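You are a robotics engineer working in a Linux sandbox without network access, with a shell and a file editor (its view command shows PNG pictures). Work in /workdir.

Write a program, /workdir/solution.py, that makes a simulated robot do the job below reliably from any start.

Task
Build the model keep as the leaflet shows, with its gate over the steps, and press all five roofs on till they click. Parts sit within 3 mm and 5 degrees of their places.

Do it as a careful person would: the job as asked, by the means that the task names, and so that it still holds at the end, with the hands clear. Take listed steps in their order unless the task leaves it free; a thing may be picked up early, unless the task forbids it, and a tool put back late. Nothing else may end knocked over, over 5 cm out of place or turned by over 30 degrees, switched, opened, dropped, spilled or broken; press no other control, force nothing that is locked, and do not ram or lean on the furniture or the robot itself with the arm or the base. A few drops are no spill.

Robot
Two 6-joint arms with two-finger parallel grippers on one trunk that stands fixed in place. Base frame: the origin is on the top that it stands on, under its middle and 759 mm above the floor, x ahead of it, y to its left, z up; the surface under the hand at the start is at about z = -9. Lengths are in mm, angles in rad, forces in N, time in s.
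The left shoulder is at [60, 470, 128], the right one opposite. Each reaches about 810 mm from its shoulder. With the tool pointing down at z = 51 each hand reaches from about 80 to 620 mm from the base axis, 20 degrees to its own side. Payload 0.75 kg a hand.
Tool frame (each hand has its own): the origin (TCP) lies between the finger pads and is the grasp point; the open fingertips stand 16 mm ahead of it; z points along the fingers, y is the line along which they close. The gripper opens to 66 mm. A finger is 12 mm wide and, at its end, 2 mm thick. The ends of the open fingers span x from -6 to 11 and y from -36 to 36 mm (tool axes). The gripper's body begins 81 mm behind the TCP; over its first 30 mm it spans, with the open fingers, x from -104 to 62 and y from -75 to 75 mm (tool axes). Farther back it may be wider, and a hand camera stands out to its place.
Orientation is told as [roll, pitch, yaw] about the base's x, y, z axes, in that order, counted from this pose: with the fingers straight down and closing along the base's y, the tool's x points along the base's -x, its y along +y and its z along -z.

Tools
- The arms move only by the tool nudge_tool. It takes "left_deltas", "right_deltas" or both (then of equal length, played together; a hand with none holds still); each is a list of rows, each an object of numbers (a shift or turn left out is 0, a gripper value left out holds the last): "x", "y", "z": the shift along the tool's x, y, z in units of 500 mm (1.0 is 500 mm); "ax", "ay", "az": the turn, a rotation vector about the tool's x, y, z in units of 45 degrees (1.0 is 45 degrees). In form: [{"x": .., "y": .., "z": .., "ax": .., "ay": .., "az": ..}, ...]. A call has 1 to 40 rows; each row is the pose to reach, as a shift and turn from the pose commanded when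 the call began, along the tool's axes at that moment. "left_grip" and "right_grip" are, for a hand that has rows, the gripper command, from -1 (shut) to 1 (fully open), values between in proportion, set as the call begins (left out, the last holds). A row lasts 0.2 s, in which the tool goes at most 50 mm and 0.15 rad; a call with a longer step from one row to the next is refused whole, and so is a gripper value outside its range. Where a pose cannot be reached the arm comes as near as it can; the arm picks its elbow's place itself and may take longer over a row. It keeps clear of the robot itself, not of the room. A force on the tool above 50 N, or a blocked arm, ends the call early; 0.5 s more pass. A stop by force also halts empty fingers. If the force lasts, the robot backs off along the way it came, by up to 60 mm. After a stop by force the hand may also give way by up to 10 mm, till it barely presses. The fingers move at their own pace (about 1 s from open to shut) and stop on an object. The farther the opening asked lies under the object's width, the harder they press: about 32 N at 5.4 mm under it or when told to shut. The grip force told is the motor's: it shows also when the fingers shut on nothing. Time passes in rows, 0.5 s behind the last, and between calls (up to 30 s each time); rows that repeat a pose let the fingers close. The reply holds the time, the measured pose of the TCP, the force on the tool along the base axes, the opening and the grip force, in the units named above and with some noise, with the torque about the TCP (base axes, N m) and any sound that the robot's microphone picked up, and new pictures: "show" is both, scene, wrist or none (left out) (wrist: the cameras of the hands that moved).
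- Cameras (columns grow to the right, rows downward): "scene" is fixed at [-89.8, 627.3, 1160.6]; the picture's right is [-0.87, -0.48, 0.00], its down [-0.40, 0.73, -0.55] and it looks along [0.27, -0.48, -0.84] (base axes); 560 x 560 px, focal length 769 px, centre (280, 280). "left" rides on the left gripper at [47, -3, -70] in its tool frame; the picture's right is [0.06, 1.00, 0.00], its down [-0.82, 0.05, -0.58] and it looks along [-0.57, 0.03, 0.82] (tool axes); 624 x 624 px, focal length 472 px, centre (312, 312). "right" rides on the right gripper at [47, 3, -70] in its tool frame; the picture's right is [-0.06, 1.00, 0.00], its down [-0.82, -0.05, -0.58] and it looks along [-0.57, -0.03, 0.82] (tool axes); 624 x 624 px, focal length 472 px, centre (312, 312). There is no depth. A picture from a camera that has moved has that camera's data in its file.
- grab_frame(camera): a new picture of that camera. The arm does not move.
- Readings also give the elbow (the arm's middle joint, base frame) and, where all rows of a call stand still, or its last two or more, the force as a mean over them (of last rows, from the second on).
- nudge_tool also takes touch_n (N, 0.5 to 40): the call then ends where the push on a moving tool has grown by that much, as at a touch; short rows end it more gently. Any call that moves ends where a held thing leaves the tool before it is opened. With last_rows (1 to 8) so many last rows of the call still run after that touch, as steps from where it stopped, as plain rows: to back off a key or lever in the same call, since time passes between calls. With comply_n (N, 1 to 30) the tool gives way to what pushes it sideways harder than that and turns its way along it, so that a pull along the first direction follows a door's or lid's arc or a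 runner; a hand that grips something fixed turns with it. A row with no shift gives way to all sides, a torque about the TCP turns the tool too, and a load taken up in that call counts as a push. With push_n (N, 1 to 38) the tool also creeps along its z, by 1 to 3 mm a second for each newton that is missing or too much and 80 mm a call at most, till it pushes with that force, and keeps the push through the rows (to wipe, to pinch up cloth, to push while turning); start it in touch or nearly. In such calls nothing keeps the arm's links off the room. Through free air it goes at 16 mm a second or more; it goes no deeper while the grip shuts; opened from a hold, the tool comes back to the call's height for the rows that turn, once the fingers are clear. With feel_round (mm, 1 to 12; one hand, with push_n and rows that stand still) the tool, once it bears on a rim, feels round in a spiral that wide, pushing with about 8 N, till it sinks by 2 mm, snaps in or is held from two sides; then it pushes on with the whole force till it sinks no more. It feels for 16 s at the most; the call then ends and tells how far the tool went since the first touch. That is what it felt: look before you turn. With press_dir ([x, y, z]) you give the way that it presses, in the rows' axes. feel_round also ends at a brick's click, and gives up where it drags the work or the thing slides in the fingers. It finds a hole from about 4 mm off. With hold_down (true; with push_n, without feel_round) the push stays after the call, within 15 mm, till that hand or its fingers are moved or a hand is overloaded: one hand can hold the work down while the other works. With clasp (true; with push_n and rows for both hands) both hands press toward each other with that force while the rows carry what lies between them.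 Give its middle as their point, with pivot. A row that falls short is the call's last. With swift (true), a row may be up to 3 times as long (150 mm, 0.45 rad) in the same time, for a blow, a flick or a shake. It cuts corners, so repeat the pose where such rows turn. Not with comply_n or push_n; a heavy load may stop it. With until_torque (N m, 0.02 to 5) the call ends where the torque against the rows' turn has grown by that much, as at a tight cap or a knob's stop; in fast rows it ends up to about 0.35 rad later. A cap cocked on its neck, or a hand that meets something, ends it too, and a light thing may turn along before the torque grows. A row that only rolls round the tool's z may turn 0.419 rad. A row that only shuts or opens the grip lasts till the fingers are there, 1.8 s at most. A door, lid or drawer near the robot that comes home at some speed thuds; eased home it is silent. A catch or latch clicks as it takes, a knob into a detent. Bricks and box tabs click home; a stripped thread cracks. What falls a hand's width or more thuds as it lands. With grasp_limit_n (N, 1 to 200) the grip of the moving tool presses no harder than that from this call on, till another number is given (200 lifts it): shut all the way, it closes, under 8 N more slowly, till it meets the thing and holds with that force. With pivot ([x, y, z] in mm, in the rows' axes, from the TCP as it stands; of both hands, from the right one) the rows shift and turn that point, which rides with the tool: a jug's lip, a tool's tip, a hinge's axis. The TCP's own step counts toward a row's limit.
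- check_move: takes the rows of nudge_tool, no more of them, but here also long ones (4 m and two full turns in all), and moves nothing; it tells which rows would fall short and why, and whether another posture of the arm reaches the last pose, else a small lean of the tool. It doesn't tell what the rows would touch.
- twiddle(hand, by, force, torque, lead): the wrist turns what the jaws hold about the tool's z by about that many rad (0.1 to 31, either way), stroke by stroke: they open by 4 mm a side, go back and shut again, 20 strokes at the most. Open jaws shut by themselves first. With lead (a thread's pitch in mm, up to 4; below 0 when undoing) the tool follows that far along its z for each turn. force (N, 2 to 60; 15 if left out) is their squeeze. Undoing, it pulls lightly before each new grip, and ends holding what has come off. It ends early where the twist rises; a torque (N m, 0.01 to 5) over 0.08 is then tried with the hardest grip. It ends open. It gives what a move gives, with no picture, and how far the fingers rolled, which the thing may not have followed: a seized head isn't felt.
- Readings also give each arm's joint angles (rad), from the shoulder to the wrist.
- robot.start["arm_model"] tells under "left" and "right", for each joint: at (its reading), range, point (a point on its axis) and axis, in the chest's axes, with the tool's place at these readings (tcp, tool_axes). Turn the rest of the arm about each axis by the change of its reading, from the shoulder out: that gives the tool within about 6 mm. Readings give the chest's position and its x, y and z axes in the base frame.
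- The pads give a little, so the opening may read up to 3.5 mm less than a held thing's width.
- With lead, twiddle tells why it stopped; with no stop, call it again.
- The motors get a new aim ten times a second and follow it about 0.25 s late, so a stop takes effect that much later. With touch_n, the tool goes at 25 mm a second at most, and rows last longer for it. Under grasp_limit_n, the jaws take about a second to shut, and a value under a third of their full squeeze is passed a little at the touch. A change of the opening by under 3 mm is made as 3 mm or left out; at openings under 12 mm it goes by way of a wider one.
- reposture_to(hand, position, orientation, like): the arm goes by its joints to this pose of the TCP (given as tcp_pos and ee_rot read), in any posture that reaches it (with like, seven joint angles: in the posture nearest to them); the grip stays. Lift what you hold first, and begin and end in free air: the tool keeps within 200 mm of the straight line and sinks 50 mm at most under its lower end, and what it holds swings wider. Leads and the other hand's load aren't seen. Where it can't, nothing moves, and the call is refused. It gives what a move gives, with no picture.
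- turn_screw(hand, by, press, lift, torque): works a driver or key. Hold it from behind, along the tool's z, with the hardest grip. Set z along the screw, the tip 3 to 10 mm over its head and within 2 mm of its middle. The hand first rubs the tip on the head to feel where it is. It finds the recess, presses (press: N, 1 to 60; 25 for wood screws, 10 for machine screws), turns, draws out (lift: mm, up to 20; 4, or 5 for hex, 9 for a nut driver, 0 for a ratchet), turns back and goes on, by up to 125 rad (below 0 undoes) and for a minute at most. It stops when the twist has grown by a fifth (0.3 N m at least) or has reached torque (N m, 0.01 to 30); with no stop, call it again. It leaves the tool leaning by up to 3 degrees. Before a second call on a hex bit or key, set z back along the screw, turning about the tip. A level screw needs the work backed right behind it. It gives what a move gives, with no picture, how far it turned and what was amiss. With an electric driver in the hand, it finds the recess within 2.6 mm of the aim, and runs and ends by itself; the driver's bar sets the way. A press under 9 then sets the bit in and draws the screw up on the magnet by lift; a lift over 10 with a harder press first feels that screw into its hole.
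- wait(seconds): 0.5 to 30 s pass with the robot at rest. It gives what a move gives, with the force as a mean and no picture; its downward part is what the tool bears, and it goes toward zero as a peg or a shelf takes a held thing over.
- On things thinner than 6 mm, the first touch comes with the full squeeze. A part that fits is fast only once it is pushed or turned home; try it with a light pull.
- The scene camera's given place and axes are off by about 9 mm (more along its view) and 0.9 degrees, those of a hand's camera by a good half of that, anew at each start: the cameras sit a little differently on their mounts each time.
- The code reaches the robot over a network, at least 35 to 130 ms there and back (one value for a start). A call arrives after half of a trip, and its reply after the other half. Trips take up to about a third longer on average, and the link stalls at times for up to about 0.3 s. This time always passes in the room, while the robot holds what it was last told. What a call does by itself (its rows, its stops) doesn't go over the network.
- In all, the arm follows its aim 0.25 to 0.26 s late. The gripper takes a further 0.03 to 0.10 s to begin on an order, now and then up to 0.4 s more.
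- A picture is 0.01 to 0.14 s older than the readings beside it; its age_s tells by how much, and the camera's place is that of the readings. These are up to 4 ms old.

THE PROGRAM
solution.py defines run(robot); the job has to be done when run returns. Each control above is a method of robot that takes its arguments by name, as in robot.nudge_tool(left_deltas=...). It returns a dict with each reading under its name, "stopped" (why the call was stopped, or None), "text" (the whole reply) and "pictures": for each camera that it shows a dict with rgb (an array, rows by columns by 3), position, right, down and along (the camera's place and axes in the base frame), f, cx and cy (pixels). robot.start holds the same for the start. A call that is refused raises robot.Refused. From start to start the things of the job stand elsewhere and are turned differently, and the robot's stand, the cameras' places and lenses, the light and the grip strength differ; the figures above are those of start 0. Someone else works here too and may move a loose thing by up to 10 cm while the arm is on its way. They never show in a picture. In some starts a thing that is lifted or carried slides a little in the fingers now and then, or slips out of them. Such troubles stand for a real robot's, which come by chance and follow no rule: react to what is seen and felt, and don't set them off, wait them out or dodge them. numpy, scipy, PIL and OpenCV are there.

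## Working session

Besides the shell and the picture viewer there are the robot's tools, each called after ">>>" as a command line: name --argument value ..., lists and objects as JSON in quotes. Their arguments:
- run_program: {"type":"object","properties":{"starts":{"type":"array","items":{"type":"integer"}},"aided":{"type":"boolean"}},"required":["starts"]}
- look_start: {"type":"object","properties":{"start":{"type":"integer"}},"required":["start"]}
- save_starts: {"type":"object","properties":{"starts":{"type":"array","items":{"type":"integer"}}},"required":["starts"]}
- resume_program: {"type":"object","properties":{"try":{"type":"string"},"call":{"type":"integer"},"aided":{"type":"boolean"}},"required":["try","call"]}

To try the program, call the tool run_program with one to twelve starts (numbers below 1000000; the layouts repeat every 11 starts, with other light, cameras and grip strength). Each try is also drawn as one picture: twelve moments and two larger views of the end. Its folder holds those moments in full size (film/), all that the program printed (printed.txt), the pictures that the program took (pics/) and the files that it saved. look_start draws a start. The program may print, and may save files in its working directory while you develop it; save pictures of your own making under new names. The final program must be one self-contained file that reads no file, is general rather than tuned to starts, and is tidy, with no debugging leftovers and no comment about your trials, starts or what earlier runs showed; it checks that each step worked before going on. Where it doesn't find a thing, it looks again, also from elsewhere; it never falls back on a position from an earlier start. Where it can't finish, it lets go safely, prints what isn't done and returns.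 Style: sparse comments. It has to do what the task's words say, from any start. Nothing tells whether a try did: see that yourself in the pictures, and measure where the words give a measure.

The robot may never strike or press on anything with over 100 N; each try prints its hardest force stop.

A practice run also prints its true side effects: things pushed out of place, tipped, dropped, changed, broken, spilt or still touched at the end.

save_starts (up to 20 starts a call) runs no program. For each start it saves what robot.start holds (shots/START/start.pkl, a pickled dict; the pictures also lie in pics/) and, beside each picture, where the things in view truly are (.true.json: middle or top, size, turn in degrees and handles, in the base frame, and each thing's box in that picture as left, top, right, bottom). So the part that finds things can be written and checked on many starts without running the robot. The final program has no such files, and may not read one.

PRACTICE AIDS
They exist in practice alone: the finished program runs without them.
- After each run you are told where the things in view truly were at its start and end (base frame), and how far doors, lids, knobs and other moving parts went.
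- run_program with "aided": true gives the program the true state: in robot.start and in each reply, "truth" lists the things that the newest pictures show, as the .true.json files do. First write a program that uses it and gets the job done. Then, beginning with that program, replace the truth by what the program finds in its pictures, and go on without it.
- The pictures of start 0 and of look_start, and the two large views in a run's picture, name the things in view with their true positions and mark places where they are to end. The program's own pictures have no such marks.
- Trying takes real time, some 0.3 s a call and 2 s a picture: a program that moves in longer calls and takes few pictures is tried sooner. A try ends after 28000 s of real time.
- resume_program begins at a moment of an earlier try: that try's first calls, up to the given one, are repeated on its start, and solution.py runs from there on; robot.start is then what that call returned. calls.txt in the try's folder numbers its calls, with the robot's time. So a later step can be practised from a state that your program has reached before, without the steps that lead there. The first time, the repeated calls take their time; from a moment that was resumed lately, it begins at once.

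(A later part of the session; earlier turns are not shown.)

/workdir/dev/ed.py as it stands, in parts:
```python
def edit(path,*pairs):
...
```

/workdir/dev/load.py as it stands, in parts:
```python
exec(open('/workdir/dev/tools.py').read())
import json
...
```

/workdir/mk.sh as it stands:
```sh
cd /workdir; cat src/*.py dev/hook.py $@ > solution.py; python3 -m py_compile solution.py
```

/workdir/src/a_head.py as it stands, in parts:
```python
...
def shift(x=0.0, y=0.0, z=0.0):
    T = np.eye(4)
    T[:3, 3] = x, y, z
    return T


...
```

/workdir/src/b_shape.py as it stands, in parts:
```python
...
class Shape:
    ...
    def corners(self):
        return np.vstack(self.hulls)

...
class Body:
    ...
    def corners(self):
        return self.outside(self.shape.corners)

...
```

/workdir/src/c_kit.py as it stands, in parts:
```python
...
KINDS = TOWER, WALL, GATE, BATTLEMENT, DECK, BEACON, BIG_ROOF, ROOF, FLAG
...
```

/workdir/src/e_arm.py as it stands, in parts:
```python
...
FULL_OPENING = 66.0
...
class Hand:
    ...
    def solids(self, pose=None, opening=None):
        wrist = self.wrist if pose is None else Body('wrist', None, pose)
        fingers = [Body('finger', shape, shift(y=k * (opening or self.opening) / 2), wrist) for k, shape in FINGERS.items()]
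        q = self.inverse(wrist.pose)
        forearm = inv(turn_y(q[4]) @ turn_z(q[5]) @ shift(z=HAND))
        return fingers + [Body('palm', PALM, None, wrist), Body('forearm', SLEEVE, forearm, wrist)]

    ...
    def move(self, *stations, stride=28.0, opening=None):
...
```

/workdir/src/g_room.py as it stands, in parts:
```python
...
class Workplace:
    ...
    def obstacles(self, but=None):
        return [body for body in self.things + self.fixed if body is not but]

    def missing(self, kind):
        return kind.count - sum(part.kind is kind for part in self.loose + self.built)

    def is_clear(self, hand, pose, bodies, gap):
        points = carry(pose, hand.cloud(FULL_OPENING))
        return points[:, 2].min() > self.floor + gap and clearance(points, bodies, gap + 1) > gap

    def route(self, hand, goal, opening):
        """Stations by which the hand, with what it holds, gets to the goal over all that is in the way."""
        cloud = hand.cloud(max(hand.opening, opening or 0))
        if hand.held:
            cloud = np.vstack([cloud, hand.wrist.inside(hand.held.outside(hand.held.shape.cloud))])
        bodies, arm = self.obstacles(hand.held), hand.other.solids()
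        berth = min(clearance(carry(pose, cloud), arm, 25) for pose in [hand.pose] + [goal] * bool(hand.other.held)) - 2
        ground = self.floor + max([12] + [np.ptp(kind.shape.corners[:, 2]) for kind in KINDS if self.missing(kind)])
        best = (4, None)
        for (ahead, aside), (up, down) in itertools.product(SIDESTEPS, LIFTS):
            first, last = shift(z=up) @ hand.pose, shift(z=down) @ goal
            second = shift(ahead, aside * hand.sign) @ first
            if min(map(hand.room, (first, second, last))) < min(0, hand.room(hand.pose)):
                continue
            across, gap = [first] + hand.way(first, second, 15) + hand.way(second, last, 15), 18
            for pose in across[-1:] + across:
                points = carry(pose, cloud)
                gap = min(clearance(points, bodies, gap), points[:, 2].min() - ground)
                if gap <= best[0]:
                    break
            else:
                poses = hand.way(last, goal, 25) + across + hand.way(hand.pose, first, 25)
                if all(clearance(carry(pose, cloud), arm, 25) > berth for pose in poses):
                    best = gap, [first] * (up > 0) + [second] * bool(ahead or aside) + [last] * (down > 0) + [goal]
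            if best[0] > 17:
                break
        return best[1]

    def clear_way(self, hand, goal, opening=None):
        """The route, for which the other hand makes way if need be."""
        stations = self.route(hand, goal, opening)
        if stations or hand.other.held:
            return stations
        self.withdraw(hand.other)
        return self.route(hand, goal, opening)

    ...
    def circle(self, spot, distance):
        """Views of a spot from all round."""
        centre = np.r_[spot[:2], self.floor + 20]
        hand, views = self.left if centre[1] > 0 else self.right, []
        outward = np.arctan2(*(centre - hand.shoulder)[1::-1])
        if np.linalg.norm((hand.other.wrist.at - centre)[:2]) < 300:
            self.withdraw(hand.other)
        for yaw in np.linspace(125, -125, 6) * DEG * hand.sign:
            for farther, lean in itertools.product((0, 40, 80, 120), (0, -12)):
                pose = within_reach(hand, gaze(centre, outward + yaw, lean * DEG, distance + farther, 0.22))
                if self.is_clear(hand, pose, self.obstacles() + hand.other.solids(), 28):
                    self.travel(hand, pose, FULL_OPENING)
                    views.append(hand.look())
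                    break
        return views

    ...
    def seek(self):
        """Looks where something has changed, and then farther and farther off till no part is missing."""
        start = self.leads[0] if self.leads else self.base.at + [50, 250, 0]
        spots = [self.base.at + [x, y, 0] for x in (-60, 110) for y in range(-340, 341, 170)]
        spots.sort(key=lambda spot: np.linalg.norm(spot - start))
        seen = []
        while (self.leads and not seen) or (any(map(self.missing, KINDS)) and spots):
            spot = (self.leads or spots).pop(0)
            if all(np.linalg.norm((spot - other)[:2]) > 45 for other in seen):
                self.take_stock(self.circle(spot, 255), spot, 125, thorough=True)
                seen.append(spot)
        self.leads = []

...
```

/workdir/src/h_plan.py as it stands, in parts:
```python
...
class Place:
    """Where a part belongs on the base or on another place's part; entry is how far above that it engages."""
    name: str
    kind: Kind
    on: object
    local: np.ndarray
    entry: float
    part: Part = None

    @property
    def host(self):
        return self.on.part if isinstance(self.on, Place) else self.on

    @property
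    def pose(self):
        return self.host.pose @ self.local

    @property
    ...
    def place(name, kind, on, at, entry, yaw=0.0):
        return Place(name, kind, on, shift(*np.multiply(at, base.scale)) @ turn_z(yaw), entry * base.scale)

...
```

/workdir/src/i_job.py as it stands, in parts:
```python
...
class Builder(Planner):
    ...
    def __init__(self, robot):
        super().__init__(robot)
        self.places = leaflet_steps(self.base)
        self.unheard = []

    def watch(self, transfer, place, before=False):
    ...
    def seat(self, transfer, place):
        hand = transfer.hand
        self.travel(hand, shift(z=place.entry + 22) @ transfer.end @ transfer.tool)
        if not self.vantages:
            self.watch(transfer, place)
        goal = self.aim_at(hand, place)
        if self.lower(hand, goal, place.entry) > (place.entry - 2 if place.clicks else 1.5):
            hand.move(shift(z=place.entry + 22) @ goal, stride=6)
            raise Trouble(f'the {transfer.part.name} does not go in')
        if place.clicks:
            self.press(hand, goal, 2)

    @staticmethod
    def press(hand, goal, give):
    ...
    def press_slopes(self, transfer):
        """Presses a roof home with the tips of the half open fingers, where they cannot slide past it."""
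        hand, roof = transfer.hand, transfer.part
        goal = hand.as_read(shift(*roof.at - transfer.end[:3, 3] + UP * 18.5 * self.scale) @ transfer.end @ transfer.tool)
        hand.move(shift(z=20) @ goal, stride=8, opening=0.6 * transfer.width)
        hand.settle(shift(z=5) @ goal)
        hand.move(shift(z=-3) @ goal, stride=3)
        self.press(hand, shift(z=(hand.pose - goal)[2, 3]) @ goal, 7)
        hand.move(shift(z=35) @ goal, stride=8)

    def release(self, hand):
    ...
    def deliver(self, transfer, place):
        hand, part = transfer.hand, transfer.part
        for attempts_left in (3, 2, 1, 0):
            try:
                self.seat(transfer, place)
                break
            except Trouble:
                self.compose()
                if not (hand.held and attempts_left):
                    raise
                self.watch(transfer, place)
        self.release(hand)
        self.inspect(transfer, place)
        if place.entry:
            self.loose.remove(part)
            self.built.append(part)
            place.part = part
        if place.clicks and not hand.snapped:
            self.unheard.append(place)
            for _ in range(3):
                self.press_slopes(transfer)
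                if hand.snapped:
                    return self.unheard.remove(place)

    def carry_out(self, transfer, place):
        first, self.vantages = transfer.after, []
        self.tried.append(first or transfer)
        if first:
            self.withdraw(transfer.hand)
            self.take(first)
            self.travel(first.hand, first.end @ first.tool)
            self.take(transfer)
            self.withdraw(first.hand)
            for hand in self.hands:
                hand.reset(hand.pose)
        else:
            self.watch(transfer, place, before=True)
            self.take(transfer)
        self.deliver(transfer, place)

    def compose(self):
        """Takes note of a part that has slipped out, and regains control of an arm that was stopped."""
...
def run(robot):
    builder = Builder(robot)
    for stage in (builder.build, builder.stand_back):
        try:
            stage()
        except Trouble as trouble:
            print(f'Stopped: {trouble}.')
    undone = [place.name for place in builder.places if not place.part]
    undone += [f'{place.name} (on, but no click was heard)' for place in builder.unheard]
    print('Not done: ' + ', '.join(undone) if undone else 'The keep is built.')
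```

```bash
cd /workdir && cat src/d_vision.py
```

```text
# ---------------------------------------------------------------- vision

PEAKS = 4
EDGE_NOISE = 1.4  # px; neighbouring samples of one edge err together


class View:
    """One picture, with the camera and the hands' solids as they stood."""

    def __init__(self, picture, wrist, mount, blinds, cast=0.0):
        self.picture, self.rgb, self.cast = picture, picture['rgb'], cast
        self.image = cv2.GaussianBlur(self.rgb.astype(np.float32), (0, 0), 0.7)
        self.focal = picture['f']
        self.centre = np.array([picture['cx'], picture['cy']]) - 0.5
        self.wrist, self.blinds = wrist, blinds
        self.camera = Body('camera', None, mount, wrist)

    def project(self, points):
        c = self.camera.inside(points)
        return c[..., :2] / np.maximum(c[..., 2:], 1.0) * self.focal + self.centre

    def sample(self, pixels, image=None):
        pixels = pixels.astype(np.float32)
        return cv2.remap(self.image if image is None else image, pixels[..., 0], pixels[..., 1],
                         cv2.INTER_LINEAR, borderMode=cv2.BORDER_REPLICATE)

    def colours(self, points):
        return self.sample(self.project(points)[None])[0]

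    def hue(self, colours):
        """How much redder and how much bluer the colours are than the courtyard's grey."""
        return np.log((colours[..., ::2] + 6) / (colours[..., 1:2] + 6)) - self.cast

    def within(self, pixels, border=5):
        return ((pixels > border) & (pixels < 2 * self.centre - border)).all(-1)

    def sees(self, points, others, owner=None):
        eye = self.camera.at
        seen = self.within(self.project(points)) & (self.camera.inside(points)[:, 2] > 25)
        for other in ([] if owner in self.blinds else self.blinds) + list(others):
            if not seen.any():
                break
            margin = 1.0 if other in self.blinds else -0.12
            seen[seen] = ~other.shape.blocks(other.inside(eye), other.inside(points[seen]), margin)
        return seen

    def opening(self, blind=()):
        """A picture that is 1 where neither the hands nor these bodies are in the way."""
        mask = np.ones(self.rgb.shape[:2], np.float32)
        for body in self.blinds + list(blind):
            for hull in map(body.outside, body.shape.hulls):
                if self.camera.inside(hull)[:, 2].min() > 5:
                    cv2.fillConvexPoly(mask, cv2.convexHull(self.project(hull).astype(np.int32)), 0)
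        return cv2.erode(mask, np.ones((9, 9)), borderValue=0)

    def marks(self, body, others):
        """The body's visible edge samples, in its own units."""
        marks = body.shape.marks_from(body.inside(self.camera.at))
        others = list(others) + ([] if body in others or body in self.blinds else [body])
        return marks[self.sees(body.outside(marks[:, :3]), others, body)]


class Trace:
    """A body's edge samples in a view, and the picture's edges found beside each."""

    def __init__(self, view, body, others):
        self.view, self.body = view, body
        marks = view.marks(body, others)
        R, eye = body.pose[:3, :3], view.camera.at
        points = body.outside(marks[:, :3])
        clear = np.linalg.norm(np.cross(marks[:, 3:6] @ R.T, unit(points - eye)), axis=1) > 0.15
        self.marks, self.points = marks[clear], points[clear]
        self.pixels = view.project(self.points)
        self.tangent = unit(view.project(self.points + 0.05 * self.marks[:, 3:6] @ R.T) - self.pixels)
        self.normal = self.tangent[:, ::-1] * [1, -1]
        self.pull = np.stack([((view.project(self.points + 0.01 * axis) - self.pixels) * self.normal).sum(1) * 100
                              for axis in np.eye(3)], 1)  # px along the normal per mm
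        facing = (unit(self.pull) * (self.marks[:, 6:9] @ R.T)).sum(1)
        self.polarity = np.sign(facing) * (np.abs(facing) > 0.15)

    def jacobian(self, free):
        columns = []
        for node, sigma in free.items():
            sign = (node in self.body.chain()) - (node in self.view.camera.chain())
            R = node.pose[:3, :3]
            columns.append(np.c_[np.cross(self.points - node.at, self.pull) @ R, self.pull @ R] * sigma * sign)
        return np.hstack(columns)

    def probe(self, reach):
        """Offsets (px) and strengths (0 to 1) of the best edges within reach of each sample."""
        steps = np.arange(-reach - 3, reach + 4.0)
        line = self.pixels[:, None] + steps[:, None] * self.normal[:, None]
        strips = np.array([self.view.sample(line + k * self.tangent[:, None]) for k in (-3, -1.5, 0, 1.5, 3)])
        profile = strips.mean(0)
        slopes = (strips[:, :, 3:-1] - strips[:, :, 1:-3]) / 2
        slope = slopes.mean(0)
        size = np.sqrt((slope ** 2).mean(2))
        steady = size ** 2 / ((slopes ** 2).mean((0, 3)) + 1e-6)
        wrong = self.polarity[:, None] * slope[..., 1:].mean(2) < -0.3 * size
        grey = profile.mean(2)
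        groove = (self.marks[:, 9] == GROOVE)[:, None]
        size = np.where(groove, (grey[:, 4:] + grey[:, :-4]) / 2 - grey[:, 2:-2], size)
        before, here, after = size[:, :-2], size[:, 1:-1], size[:, 2:]
        floor = 0.8 + 0.012 * grey[:, 3:-3]
        strength = here ** 2 / (here ** 2 + floor ** 2) * (0.75 + 0.25 * here / (np.abs(here) + 10))
        strength *= np.where(groove, 1, np.clip(1.6 * steady - 0.4, 0, 1) * np.where(wrong, 0.25, 1))[:, 1:-1]
        strength *= (here > before) & (here >= after) & (here > 0)
        offset = steps[3:-3] + 0.5 * (before - after) / np.minimum(before - 2 * here + after, -1e-6)
        best = np.argsort(-strength, axis=1)[:, :PEAKS + reach // 6]
        self.strength = np.take_along_axis(strength, best, 1)
        self.offset = np.clip(np.take_along_axis(offset, best, 1), -reach - 1, reach + 1)

    def support(self):
        slack = 0.9 + 0.12 * np.linalg.norm(self.pull, axis=1, keepdims=True)
        return (np.minimum(1, 2 * self.strength) * (np.abs(self.offset) < slack)).max(1)


def align(J, offset, strength, prior, starts, widths):
    """The change of the free poses (in sigmas) that lays most samples on edges, and its information."""
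    x = starts
    for width in widths:
        miss = offset - (x @ J.T)[..., None]
        vote = strength / (1 + (miss / width) ** 2) ** 2
        pick = vote.argmax(2)[..., None]
        vote = np.take_along_axis(vote, pick, 2)[..., 0]
        miss = np.take_along_axis(miss, pick, 2)[..., 0]
        weight = vote / max(EDGE_NOISE, width) ** 2
        information = (J.T * weight[:, None]) @ J + np.eye(len(prior))
        x = x + np.linalg.solve(information, ((weight * miss) @ J + prior - x)[..., None])[..., 0]
    best = np.argmax(0.35 * vote.sum(1) - 0.5 * ((x - prior) ** 2).sum(1))
    return x[best], information[best]


class Fit:
    """Moves the free frames, each within its spread, till the bodies' edges lie on the pictures'."""

    def __init__(self, views, bodies, free, others=(), tries=24):
        self.views, self.free = views, free
        origin = {node: node.local for node in free}
        total = np.zeros(6 * len(free))
        self.information = np.eye(len(total))
        self.others = others = [b for b in dict.fromkeys(list(others) + list(bodies)) if b.name != 'finger']
        random = np.random.default_rng(0)
        for stage in range(4):
            self.traces = [Trace(view, body, others) for view in views for body in bodies
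                           if body.name != 'finger' or body in view.blinds]
            self.traces = [t for t in self.traces if len(t.points)]
            if not self.traces:
                break
            J = np.vstack([t.jacobian(free) for t in self.traces])
            doubt = np.percentile(np.linalg.norm(J, axis=1), 80)
            reach = int(np.clip(3 * doubt, 4, (40, 8, 4, 4)[stage]))
            for t in self.traces:
                t.probe(reach)
            if stage == 3:
                break
            offset = np.vstack([t.offset for t in self.traces])
            strength = np.vstack([t.strength for t in self.traces])
            starts, widths = np.zeros((1, len(total))), [2, 1.5, 1.2, 1.2]
            if stage < 2:
                some = slice(None, None, 1 + len(J) // 700)
                draws = random.normal(size=(25 * tries, len(total))) * min(1.1, reach / (2.5 * doubt + 1e-9))
                draws *= random.uniform(0.3, 1.2, (len(draws), 1))
                miss = (offset[some] - (draws @ J[some].T)[..., None]).astype(np.float32) / (1.5 + reach / 8)
                score = (strength[some] / (1 + miss ** 2)).max(2).sum(1)
                starts = np.vstack([starts, draws[np.argsort(-score)[:tries]]])
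                widths = np.geomspace(2 + reach / 4, 1.5, 10)
            change, self.information = align(J, offset, strength, -total, starts, widths)
            total += change
            for k, (node, sigma) in enumerate(free.items()):
                node.local = node.local @ twist(change[6 * k:6 * k + 6] * sigma)
        self.origin, self.result = origin, {node: node.local for node in free}

    def undo(self):
        for node, local in self.origin.items():
            node.local = local

    def redo(self):
        for node, local in self.result.items():
            node.local = local

    def count(self, *bodies):
        return sum(len(t.points) for t in self.traces if t.body in bodies)

    def match(self, *bodies):
        """The share of the bodies' visible edge samples that lie on an edge of the picture."""
        found = sum(t.support().sum() for t in self.traces if t.body in bodies)
        return found / max(self.count(*bodies), 12)

    def likeness(self, body):
        """The match of the body's edges, lessened where its colours are wrong."""
        agree = []
        for view in self.views:
            spots = body.shape.spots_from(body.inside(view.camera.at))
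            spots = spots[view.sees(body.outside(spots[:, :3]), self.others)]
            if len(spots):
                colours = view.colours(body.outside(spots[:, :3]))
                tint, burnt = view.hue(colours)[:, 0], colours[:, 0] > 244
                agree += list((tint > spots[:, 3] - 0.2 * burnt) & (tint < spots[:, 4]))
        return float(self.match(body)) * min(1, 1.1 * (int(sum(agree)) + 1) / (len(agree) + 1))

    def covariance(self, node):
        k = 6 * list(self.free).index(node)
        return np.linalg.inv(self.information)[k:k + 6, k:k + 6] * np.outer(self.free[node], self.free[node])


def roughness(views, deck, yaw):
    """How much the deck's brightness changes along that heading: most across the planks."""
    steps = np.arange(-38, 38, 1.3)
    points = np.array([(x, y, DECK_HEIGHT) for x in steps for y in steps if max(abs(x), abs(y)) > 24])
    here, there = deck.outside(points), deck.outside(points + turn_z(yaw)[:3, 0] * 1.5)
    changes = [np.ptp(view.sample(view.project(np.array([here, there]))), axis=0)[view.sees(here, [deck])]
               for view in views]
    return np.vstack(changes).sum()


class Plan:
    """A view laid flat on level planes, in which the level edges of a model are sought."""

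    CELL, BINS = 1.25, 24

    def __init__(self, view, centre, radius, blind=()):
        self.view = view
        self.half = int(radius / self.CELL)
        steps = np.arange(-self.half, self.half + 1) * self.CELL
        self.grid = np.stack(np.meshgrid(centre[0] + steps, centre[1] + steps, 0.0, indexing='ij'), -1)[:, :, 0]
        self.open = view.opening(blind)
        self.levels, self.maps = {}, {}

    def level(self, z):
        if z not in self.levels:
            pixels = self.view.project(self.grid + UP * z)
            zoom = np.linalg.norm(pixels[self.half, self.half] - pixels[self.half + 1, self.half + 1])
            flat = self.view.sample(pixels, cv2.GaussianBlur(self.view.image, (0, 0), np.clip(zoom / 4, 0.3, 2)))
            flat = np.log(flat + 25)
            gx, gy = cv2.Sobel(flat, -1, 0, 1) / 8, cv2.Sobel(flat, -1, 1, 0) / 8
            self.levels[z] = ((gx * gx).mean(2), (gx * gy).mean(2), (gy * gy).mean(2),
                              gx[..., 1:].mean(2), gy[..., 1:].mean(2), self.view.sample(pixels, self.open) > 0.5)
        return self.levels[z]

    def response(self, z, direction, signed):
        key = z, direction if signed else direction % (self.BINS // 2), signed
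        if key not in self.maps:
            xx, xy, yy, gx, gy, seen = self.level(z)
            c, s = (float(f(direction * 2 * np.pi / self.BINS)) for f in (np.cos, np.sin))
            power = np.maximum(c * c * xx + 2 * c * s * xy + s * s * yy, 0)
            size = np.sqrt(power)
            value = size / (size + 0.025) * (power / (xx + yy + 1e-9)) ** 3
            if signed:
                value *= c * gx + s * gy > -0.3 * size
            value = 0.5 * (value + cv2.dilate(value, np.ones((3, 3))))
            self.maps[key] = (32 * np.where(seen, value, 0.3)).astype(np.uint8)
        return self.maps[key]


def search(views, body, riders, radius, yaws, count=4, blind=()):
    """The likeliest poses of a body, with what rides on it, slid and turned on its support."""
    start, bodies = body.pose, [body] + list(riders)
    size = max(np.hypot(*(b.corners - body.at)[:, :2].T).max() for b in bodies)
    half = int(radius / Plan.CELL)
    span = 2 * half + 1
    totals, used = np.zeros((len(yaws), span, span), np.uint16), np.zeros((len(yaws), 1, 1), np.float32)
    poses = [shift(*body.at) @ turn_z(yaw) @ shift(*-body.at) @ start for yaw in yaws]
    for view in views:
        plan, eye = Plan(view, body.at, radius + size + 4, blind), view.camera.at
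        for (k, pose), part in itertools.product(enumerate(poses), bodies):
            body.put(pose, body.parent)
            marks, R = part.shape.marks_from(part.inside(eye)), part.pose[:3, :3]
            marks = marks[(np.abs(marks[:, 3:6] @ R[2]) < 0.3) & (marks[:, 9] == STEP)]
            marks = marks[::1 + len(marks) * len(bodies) // int(60 + 4 * size)]
            for other in bodies:
                marks = marks[~other.shape.blocks(other.inside(eye), other.inside(part.outside(marks[:, :3])), -0.12)]
            points, normal = part.outside(marks[:, :3]), np.cross(marks[:, 3:6] @ R.T, UP)
            facing = (normal * (marks[:, 6:9] @ R.T)).sum(1)
            angle = np.arctan2(normal[:, 1], normal[:, 0]) + np.pi * (facing < 0)
            bins = np.round(angle / (2 * np.pi) * Plan.BINS).astype(int) % Plan.BINS
            cells = np.round((points - body.at)[:, :2] / Plan.CELL).astype(int) + plan.half - half
            for (i, j), z, direction, sign in zip(cells, np.round(points[:, 2] / 1.5) * 1.5, bins, facing):
                totals[k] += plan.response(z, direction, abs(sign) > 0.5)[i:i + span, j:j + span]
            used[k] += len(cells)
    body.put(start, body.parent)
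    scores = totals / (32 * np.maximum(used, 1))
    best, found = scores.max(0), []
    for _ in range(count):
        i, j = np.unravel_index(best.argmax(), best.shape)
        found.append((best[i, j], shift((i - half) * Plan.CELL, (j - half) * Plan.CELL) @ poses[scores[:, i, j].argmax()]))
        cv2.circle(best, (int(j), int(i)), 6, 0, -1)
    return found


class Relief:
    """For each cell of the space over a spot: how well the views agree on a surface there, and on its tint."""

    CELL = 1.25

    def __init__(self, views, centre, radius, height):
        self.corner = centre - [radius, radius, 0]
        self.grid = np.stack(np.mgrid[:2 * radius:self.CELL, :2 * radius:self.CELL, :1], -1)[:, :, 0] + self.corner
        self.views = views
        levels = np.zeros((*self.grid.shape[:2], int(height / self.CELL), 4), np.float16)
        for k in range(1, levels.shape[2] - 1):
            levels[1:-1, 1:-1, k] = self.level(k * self.CELL)[1:-1, 1:-1]
        self.agreement, self.tints = levels[..., 0], levels[..., 1:]
        tops = self.grid + self.agreement.argmax(2)[..., None] * self.CELL * UP
        self.tops = tops[cv2.erode(self.agreement.max(2).astype(np.float32), np.ones((5, 5))) > 0.3]

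    @cached_property
    def layers(self):
        layers = []
        for view in self.views:
            red, blue = np.moveaxis(view.hue(view.image), 2, 0)
            tints = [(red > low) & (red < high) & (blue > least) for (low, high), least in zip(TINTS, (0, -0.17, -9))]
            image = np.dstack([np.log(view.image[..., 1] + 20)] + tints)
            layers.append((view, image, view.opening()))
        return layers

    def level(self, z):
        total = squares = count = tints = 0
        for view, image, mask in self.layers:
            pixels = view.project(self.grid + UP * z)
            flat, seen = view.sample(pixels, image), view.sample(pixels, mask)
            detail = flat[..., 0] - cv2.GaussianBlur(flat[..., 0], (0, 0), 1.6)
            detail *= seen / np.sqrt(cv2.GaussianBlur(detail ** 2, (0, 0), 1.6) + 0.012 ** 2)
            total, squares, count = total + detail, squares + detail ** 2, count + seen
            tints = tints + flat[..., 1:] * seen[..., None]
        agreement = cv2.GaussianBlur((total ** 2 - squares) / np.maximum(count * (count - 1), 9), (0, 0), 1.6)
        return np.dstack([agreement, tints / np.maximum(count, 3)[..., None]])

    def cells(self, points):
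        cells = ((points - self.corner.astype(np.float32)) / self.CELL + 0.5).astype(np.int32)
        return np.ravel_multi_index(np.moveaxis(cells, -1, 0), self.agreement.shape, mode='clip')

    def erase(self, bodies):
        for body in bodies:
            low, high = (np.unravel_index(self.cells(point), self.agreement.shape)
                         for point in (body.corners.min(0) - 4, body.corners.max(0) + 4))
            box = tuple(slice(a, b + 1) for a, b in zip(low, high))
            inside = body.shape.gaps(body.inside(np.stack(np.mgrid[box], -1) * self.CELL + self.corner)) < 2.5
            self.agreement[box][inside] = self.tints[box][inside] = 0

    def guesses(self, shape, scale):
        """Poses, turned any way, at which the shape's upper side lies on surfaces of its colours."""
        random = np.random.default_rng(0)
        points, normals, tint = shape.skin
        middle = points.mean(0) * scale
        points, normals = (points * scale - middle).astype(np.float32), normals.astype(np.float32)
        plain = 0 in tint
        merit = (self.agreement[..., None] + np.float32([1, 0.6 if plain else 0.35, 0.2])) * self.tints - 0.45
        merit[:, :, :7] = -0.3
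        seeds = np.argwhere(merit[..., tint.min()] > 0.2)
        if not len(seeds):
            return []

        def score(R, at, some):
            R = R.as_matrix().astype(np.float32)
            where = points[:some] @ R.transpose(0, 2, 1) + at[:, None].astype(np.float32)
            facing = np.clip(R[:, 2] @ normals[:some].T - 0.2, 0, 1)
            sunk = np.maximum(self.corner[2] - where[..., 2].min(1), 0)
            return (merit.reshape(-1, 3)[self.cells(where), tint[:some]] * facing).mean(1) - 0.02 * sunk

        def select(R, at, best, count):
            """The best ones, with few from any one spot and attitude."""
            order = np.argsort(-best)[:10 * count]
            keys = np.c_[at[:, :2] // 30, R.as_matrix()[:, 2, 2].round()][order]
            taken = {}
            crowd = [next(taken.setdefault(key.tobytes(), itertools.count())) for key in keys + 0.0]
            order = order[np.argsort(np.arange(len(order)) + 12 * np.array(crowd))[:count]]
            return R[order], at[order], best[order]

        R = Rotation.random(60000, random)
        anchor = np.argmax(R.as_matrix()[:, 2] @ normals[:60].T + random.random((len(R), 60)), 1)
        at = random.choice(seeds, len(R)) * self.CELL + self.corner - R.apply(points[anchor])
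        for kept, some, first, last, rounds in ((3000, 120, 5, 3, 20), (600, 300, 4, 1.5, 50), (120, 600, 3, 0.5, 60)):
            R, at, best = select(R, at, score(R, at, some), kept)
            for step in np.geomspace(first, last, rounds):
                change = random.normal(size=(kept, 6)) * step * (random.random((kept, 6)) < 0.5)
                new_R, new_at = R * Rotation.from_rotvec(change[:, :3] / 25), at + R.apply(change[:, 3:])
                new = score(new_R, new_at, some)
                better = new > best
                R[better], at[better], best[better] = new_R[better], new_at[better], new[better]
        poses = []
        for k in np.argsort(-best):
            pose = twist(np.r_[R[k].as_rotvec(), at[k]])
            for flip in (np.eye(4), turn_x(np.pi)):
                flipped = pose @ flip @ shift(*-middle)
                if all(np.linalg.norm((flipped - other)[:3, 2:] * [25, 1]) > 9 for other in poses):
                    poses.append(flipped)
        return poses
```

```bash
cd /workdir && cat dev/ed.py && grep -h -A14 SLOPES runs/019_start5/dev.txt | cut -c1-170 | head -50
```

```text
def edit(path,*pairs):
    s=open('/workdir/'+path).read()
    for a,b in zip(pairs[::2],pairs[1::2]):
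        if isinstance(a,tuple):
            i=s.index(a[0]); j=s.index(a[1],i+1) if a[1] else len(s); s=s[:i]+b+s[j:]
        else:
            assert a in s,(path,a); s=s.replace(a,b)
    open('/workdir/'+path,'w').write(s)
[695] SLOPES
[698]   TEXT heard: snap
[699]      press aim [-0.4 -0.1 -1.5] at [-0.2  0.1 -0.1] F [ 0.8 -2.1  1.1] w 33.6
[699]   press -> True
[701] == flag right flag [ 272.6 -414.8   -1.1] cost 0.61 lean 5 m13 s0 pinch [ 0.   0.  38.1] q [ 1.1  0.4  1.1  0.   1.6 -0.3] room 0.52 t 1576 cpu 234
[702]   watch [50] [151.   87.1 291.3] worker yaw 80
[704]   fit find_again flag 108 match 0.87 like 0.87 flag [-0.1 -0.1 -0.  -0.1  0.4 -0.1]
[709]   took w 3.6 of 5.0 [ 0.  -0.2  0.   0.3  0.  -0.3] 31.2
[712]   fit look_at_keep base 2795 match 0.82 like 0.84 base [ 0.   0.   0.2 -0.1 -0.6  0. ] wrist [ 0.1 -0.1 -0.1  0.   0.6  0.6] wrist [ 0.1  0.2 -0.   0.1  0.6  0.1]
[712]   SLID flag [-1.1 -0.1 -4.9 -0.  -1.5  0.4] L0.95
[712]   fit aim_at flag 2956 match 0.82 like 0.96 pinch [-0.  -0.1  0.  -0.2 -0.  -0. ] wrist [ 0.  -0.   0.   0.1  0.  -0.1] wrist [ 0.  -0.1 -0.   0.3 -0.  -0.1] big ro
[713]      step aim [ 1.2 -2.3 39.9] at [-1.4 -0.1 36.4] F [2.5 5.4 2.1] w 3.8
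[714]      step aim [ 2.2 -2.3 35. ] at [-0.2  0.2 31.5] F [2.8 6.5 3.1] w 3.8
[715]      step aim [ 0.5 -1.5 30.1] at [-0.2  0.6 27.3] F [2.7 7.3 2.2] w 3.8
[716]      step aim [ 0.8 -1.  25.8] at [-0.7 -1.6 24.5] F [-1.  -1.8 -1.5] w 3.8
```

```bash
cd /workdir && grep -h -A6 SLOPES runs/019_start*/dev.txt | grep -v -E "watch|fit|took" | cut -c1-130 | head -60
```

```text
[623] SLOPES
[630]      press aim [ -1.1  -1.8 -12.2] at [-0.6 -2.6 -0.1] F [-3.5 -5.8  0.7] w 25.7
[631]      press aim [ -2.4  -3.8 -24.3] at [-0.3 -1.6 -1. ] F [ 0.7 -0.6  8.9] w 25.7
[632]      press aim [ -3.8  -6.  -36.4] at [ 0.4 -2.  -1.7] F [-1.3 -4.  15. ] w 26.5
[633]      press aim [ -5.3  -8.4 -48.3] at [ 0.3 -2.2 -2. ] F [-2.5 -4.  19. ] w 26.5
[634]      press aim [ -6.9 -11.1 -60.1] at [ 0.5 -2.1 -2.1] F [-4.3 -5.4 24.2] w 26.5
[635]      press aim [ -8.7 -13.9 -71.8] at [ 0.5 -2.1 -2.2] F [-3.2 -6.8 28.9] w 26.5
--
[769] SLOPES
[775]      press aim [-0.4 -0.4 -8.9] at [-0.6 -1.3 -0.6] F [-2.7 -5.3  0.2] w 33.9
[776]      press aim [ -0.8  -1.  -17.8] at [-0.5 -1.3 -0.7] F [-1.9 -3.4  7.9] w 33.9
[777]      press aim [ -1.3  -1.7 -26.7] at [-0.4 -0.9 -0.8] F [ 0.9  0.7 16.1] w 33.9
[778]   TEXT heard: snap
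[778]      press aim [ -1.9  -2.5 -35.5] at [-0.2 -0.8 -2.2] F [-0.1  0.5 20.6] w 33.5
[779]      press aim [-0.7 -1.8 -3.3] at [-0.4 -0.9 -1.5] F [2.  4.9 4.5] w 33.9
--
[762] SLOPES
[767]      press aim [ -1.6  -0.8 -10.6] at [-1.  -0.5 -0.2] F [-2.7 -4.1  1.2] w 23.8
[768]      press aim [ -3.4  -1.6 -21.1] at [-0.8 -0.1 -1.5] F [1.  1.4 9.8] w 24.3
[769]      press aim [ -5.3  -2.6 -31.6] at [-0.5  0.1 -1.8] F [-1.6 -0.8 15.5] w 24.1
[770]      press aim [ -7.5  -3.6 -42. ] at [-0.5  0.1 -1.9] F [-0.2 -1.1 20.7] w 24.1
[771]   TEXT heard: snap
[771]      press aim [ -9.8  -4.7 -52.3] at [-0.6  0.4 -3. ] F [ 2.6  1.3 25.3] w 24.3
--
[852] SLOPES
[856]      press aim [-0.8 -0.5 -9.8] at [-2.6 -0.5 -0.3] F [-3.7 -5.8  0. ] w 31.7
[857]      press aim [ -1.7  -1.2 -19.7] at [-2.5  0.  -0.5] F [-3.4 -5.7  7.7] w 31.9
[858]      press aim [ -2.8  -1.9 -29.6] at [-2.   0.3 -1.3] F [-0.2  1.6 15. ] w 32.1
[859]      press aim [ -4.1  -2.7 -39.4] at [-2.   0.3 -1.9] F [-0.5  0.3 19.5] w 32.9
[860]      press aim [ -5.5  -3.7 -49.1] at [-2.   0.5 -3. ] F [ 0.   2.5 26.1] w 33.4
[861]   TEXT heard: snap
--
[695] SLOPES
[698]   TEXT heard: snap
[699]      press aim [-0.4 -0.1 -1.5] at [-0.2  0.1 -0.1] F [ 0.8 -2.1  1.1] w 33.6
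[699]   press -> True
[701] == flag right flag [ 272.6 -414.8   -1.1] cost 0.61 lean 5 m13 s0 pinch [ 0.   0.  38.1] q [ 1.1  0.4  1.1  0.   1.6 -0.3] r
--
[758] SLOPES
[763]      press aim [-1.1 -0.9 -9. ] at [ 0.2 -0.5  0. ] F [ 0.2 -1.   5. ] w 25.8
[764]      press aim [ -2.2  -1.9 -18.1] at [ 0.2 -0.6  0. ] F [ 0.5 -0.5  7.3] w 25.8
[765]      press aim [ -3.4  -3.  -27.1] at [ 0.2 -0.6 -0. ] F [-0.2  0.1 15.7] w 25.8
[766]      press aim [ -4.8  -4.3 -36. ] at [ 0.  -0.8 -0.1] F [-2.6 -3.8 19.9] w 25.8
[767]   TEXT heard: snap
[767]      press aim [ -6.3  -5.6 -44.9] at [ 0.2 -0.5 -1.2] F [-1.1  0.2 26.4] w 25.8
--
[835] SLOPES
[839]      press aim [-0.3 -0.4 -9.5] at [-0.8 -0.6  0.2] F [-2.2 -5.7  0. ] w 35.7
[840]      press aim [ -0.6  -0.8 -19. ] at [-0.9 -1.  -0.4] F [-1.2 -3.6  7.3] w 35.7
[841]      press aim [ -1.1  -1.5 -28.5] at [-1.  -0.8 -1.3] F [-0.7 -1.3 14.9] w 36.0
[842]      press aim [ -1.7  -2.2 -38. ] at [-1.  -0.8 -1.4] F [-3.1 -5.4 19.3] w 36.0
[843]   TEXT heard: snap
[843]      press aim [ -2.3  -3.2 -47.4] at [-0.3 -0.8 -2.5] F [-0.2 -1.  24.8] w 36.0
```

```bash
cd /workdir && cat > /tmp/e1.py <<'EOF'
import sys; sys.path.insert(0,'/workdir/dev')
from ed import edit
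edit('src/i_job.py',
"""        self.unheard = []
""", "",
"""        hand.move(shift(z=35) @ goal, stride=8)
""", """        hand.move(shift(z=35) @ goal, stride=8, opening=transfer.width)

    def click_home(self, transfer, place):
        for _ in range(3):
            try:
                if not transfer.hand.snapped:
                    self.press_slopes(transfer)
            except Trouble:
                self.compose()
            finally:
                place.clicked = transfer.hand.snapped
""",
("        if place.clicks and not hand.snapped:", "    def carry_out"), """        if place.clicks:
            self.click_home(transfer, place)

""",
"""    undone += [f'{place.name} (on, but no click was heard)' for place in builder.unheard]
""", """    undone += [f'{place.name} (on, but no click was heard)' for place in builder.places
               if place.part and place.clicks and not place.clicked]
""")
edit('src/h_plan.py', """    part: Part = None
""", """    part: Part = None
    clicked: bool = False
""")
edit('src/g_room.py',
"""        ground = self.floor + max([12] + [np.ptp(kind.shape.corners[:, 2]) for kind in KINDS if self.missing(kind)])
""", """        unseen = [np.ptp(kind.shape.corners[:, 2]) for kind in KINDS if self.missing(kind) and not hand.held]
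        ground = self.floor + max([12] + unseen)
""",
"""                if self.is_clear(hand, pose, self.obstacles() + hand.other.solids(), 28):
""", """                if self.is_clear(hand, pose, self.obstacles() + hand.other.solids(), 28) and self.clear_way(hand, pose, FULL_OPENING):
""",
("        start = self.leads[0] if", "        seen = []"), """        start = (self.leads[0] if self.leads else self.base.at + [50, 250, 0])[:2]
        spots = [np.clip(start + step, (190, -480), (540, 480)) for step in itertools.product(range(-850, 851, 170), repeat=2)]
        spots.sort(key=lambda spot: np.linalg.norm(spot - start))
""",
"""            spot = (self.leads or spots).pop(0)
            if all(np.linalg.norm((spot - other)[:2]) > 45 for other in seen):
""", """            spot = np.r_[(self.leads or spots).pop(0)[:2], self.floor]
            if all(np.linalg.norm(spot - other) > 45 for other in seen):
""")
EOF
python3 /tmp/e1.py && grep -n "TROUBLE\|INJECT\|SCAN\|missing" runs/019_start1/dev.txt | cut -c1-140 | head -40; grep -n "" runs/019_start1/calls.txt | sed -n '95,125p' | cut -c1-100
```

```text
6:[52] SCAN [319.6 228.9  15.9] 200
8:[52] missing {'plank deck': 1, 'beacon tower': 1, 'big roof': 1, 'small roof': 4, 'flag': 1} clutter 871 cpu 53
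10:[64] SCAN [ 319.6 -341.1   15.9] 200
12:[64] missing {} clutter 1853 cpu 79
17:[74] INJECT corner tower [476.3 330.8 164. ]
19:[76] TROUBLE seat injected drop
21:[97] SCAN [479.6 318.3 189.6] 125
26:[97] missing {'corner tower': 1} clutter 3473 cpu 107
27:[110] SCAN [384.6 283.9  15.9] 125
32:[110] missing {'corner tower': 1} clutter 3305 cpu 122
33:[123] SCAN [384.6 113.9  15.9] 125
38:[123] missing {'corner tower': 1} clutter 2801 cpu 142
39:[136] SCAN [214.6 283.9  15.9] 125
44:[136] missing {'corner tower': 1} clutter 3029 cpu 167
45:[149] SCAN [214.6 113.9  15.9] 125
50:[149] missing {'corner tower': 1} clutter 2976 cpu 192
51:[162] SCAN [384.6 -56.1  15.9] 125
56:[162] missing {'corner tower': 1} clutter 3158 cpu 213
57:[175] SCAN [214.6 -56.1  15.9] 125
62:[175] missing {'corner tower': 1} clutter 3321 cpu 227
63:[188] SCAN [ 384.6 -226.1   15.9] 125
68:[188] missing {'corner tower': 1} clutter 3798 cpu 252
69:[201] SCAN [ 214.6 -226.1   15.9] 125
74:[201] missing {'corner tower': 1} clutter 3929 cpu 270
75:[214] SCAN [ 384.6 -396.1   15.9] 125
80:[214] missing {'corner tower': 1} clutter 4079 cpu 293
81:[227] SCAN [ 214.6 -396.1   15.9] 125
86:[227] missing {'corner tower': 1} clutter 4375 cpu 316
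91:[237] TROUBLE travel there is no free way for the hand
93:[241] TROUBLE travel there is no free way for the hand
95:[245] TROUBLE travel there is no free way for the hand
97:[249] TROUBLE travel there is no free way for the hand
105:[276] SCAN [475.6 262.   11.8] 125
110:[276] missing {'corner tower': 1} clutter 4144 cpu 338
111:[289] SCAN [383.9 284.4  15.9] 125
116:[289] missing {'corner tower': 1} clutter 4373 cpu 353
117:[302] SCAN [383.9 114.4  15.9] 125
122:[302] missing {'corner tower': 1} clutter 4250 cpu 369
123:[315] SCAN [213.9 284.4  15.9] 125
128:[315] missing {'corner tower': 1} clutter 4317 cpu 394
95:95 238.7 s grab_frame
96:96 241.3 s nudge_tool
97:97 241.4 s grab_frame
98:98 277.2 s nudge_tool
99:99 280.0 s nudge_tool
100:100 280.0 s grab_frame
101:101 282.6 s nudge_tool
102:102 282.7 s grab_frame
103:103 285.5 s nudge_tool
104:104 285.5 s grab_frame
105:105 288.5 s nudge_tool
106:106 288.6 s grab_frame
107:107 291.6 s nudge_tool
108:108 291.6 s grab_frame
109:109 294.2 s nudge_tool
110:110 294.3 s grab_frame
111:111 317.3 s nudge_tool
112:112 320.1 s nudge_tool
113:113 320.1 s grab_frame
114:114 322.8 s nudge_tool
115:115 322.8 s grab_frame
116:116 325.6 s nudge_tool
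117:117 325.6 s grab_frame
118:118 328.4 s nudge_tool
119:119 328.5 s grab_frame
120:120 331.3 s nudge_tool
121:121 331.4 s grab_frame
122:122 334.0 s nudge_tool
123:123 334.0 s grab_frame
124:124 362.2 s nudge_tool
125:125 365.1 s nudge_tool
```

```bash
cd /workdir && sh mk.sh dev/drop.py && tail -3 solution.py && df -h . | tail -1
```

```text
    if _TAG[0] in _skip and give < 3: return
    _press(s, hand, goal, give)
Builder.press = _dpress
/dev/vda        252G  7.1G   75G   9% /
```

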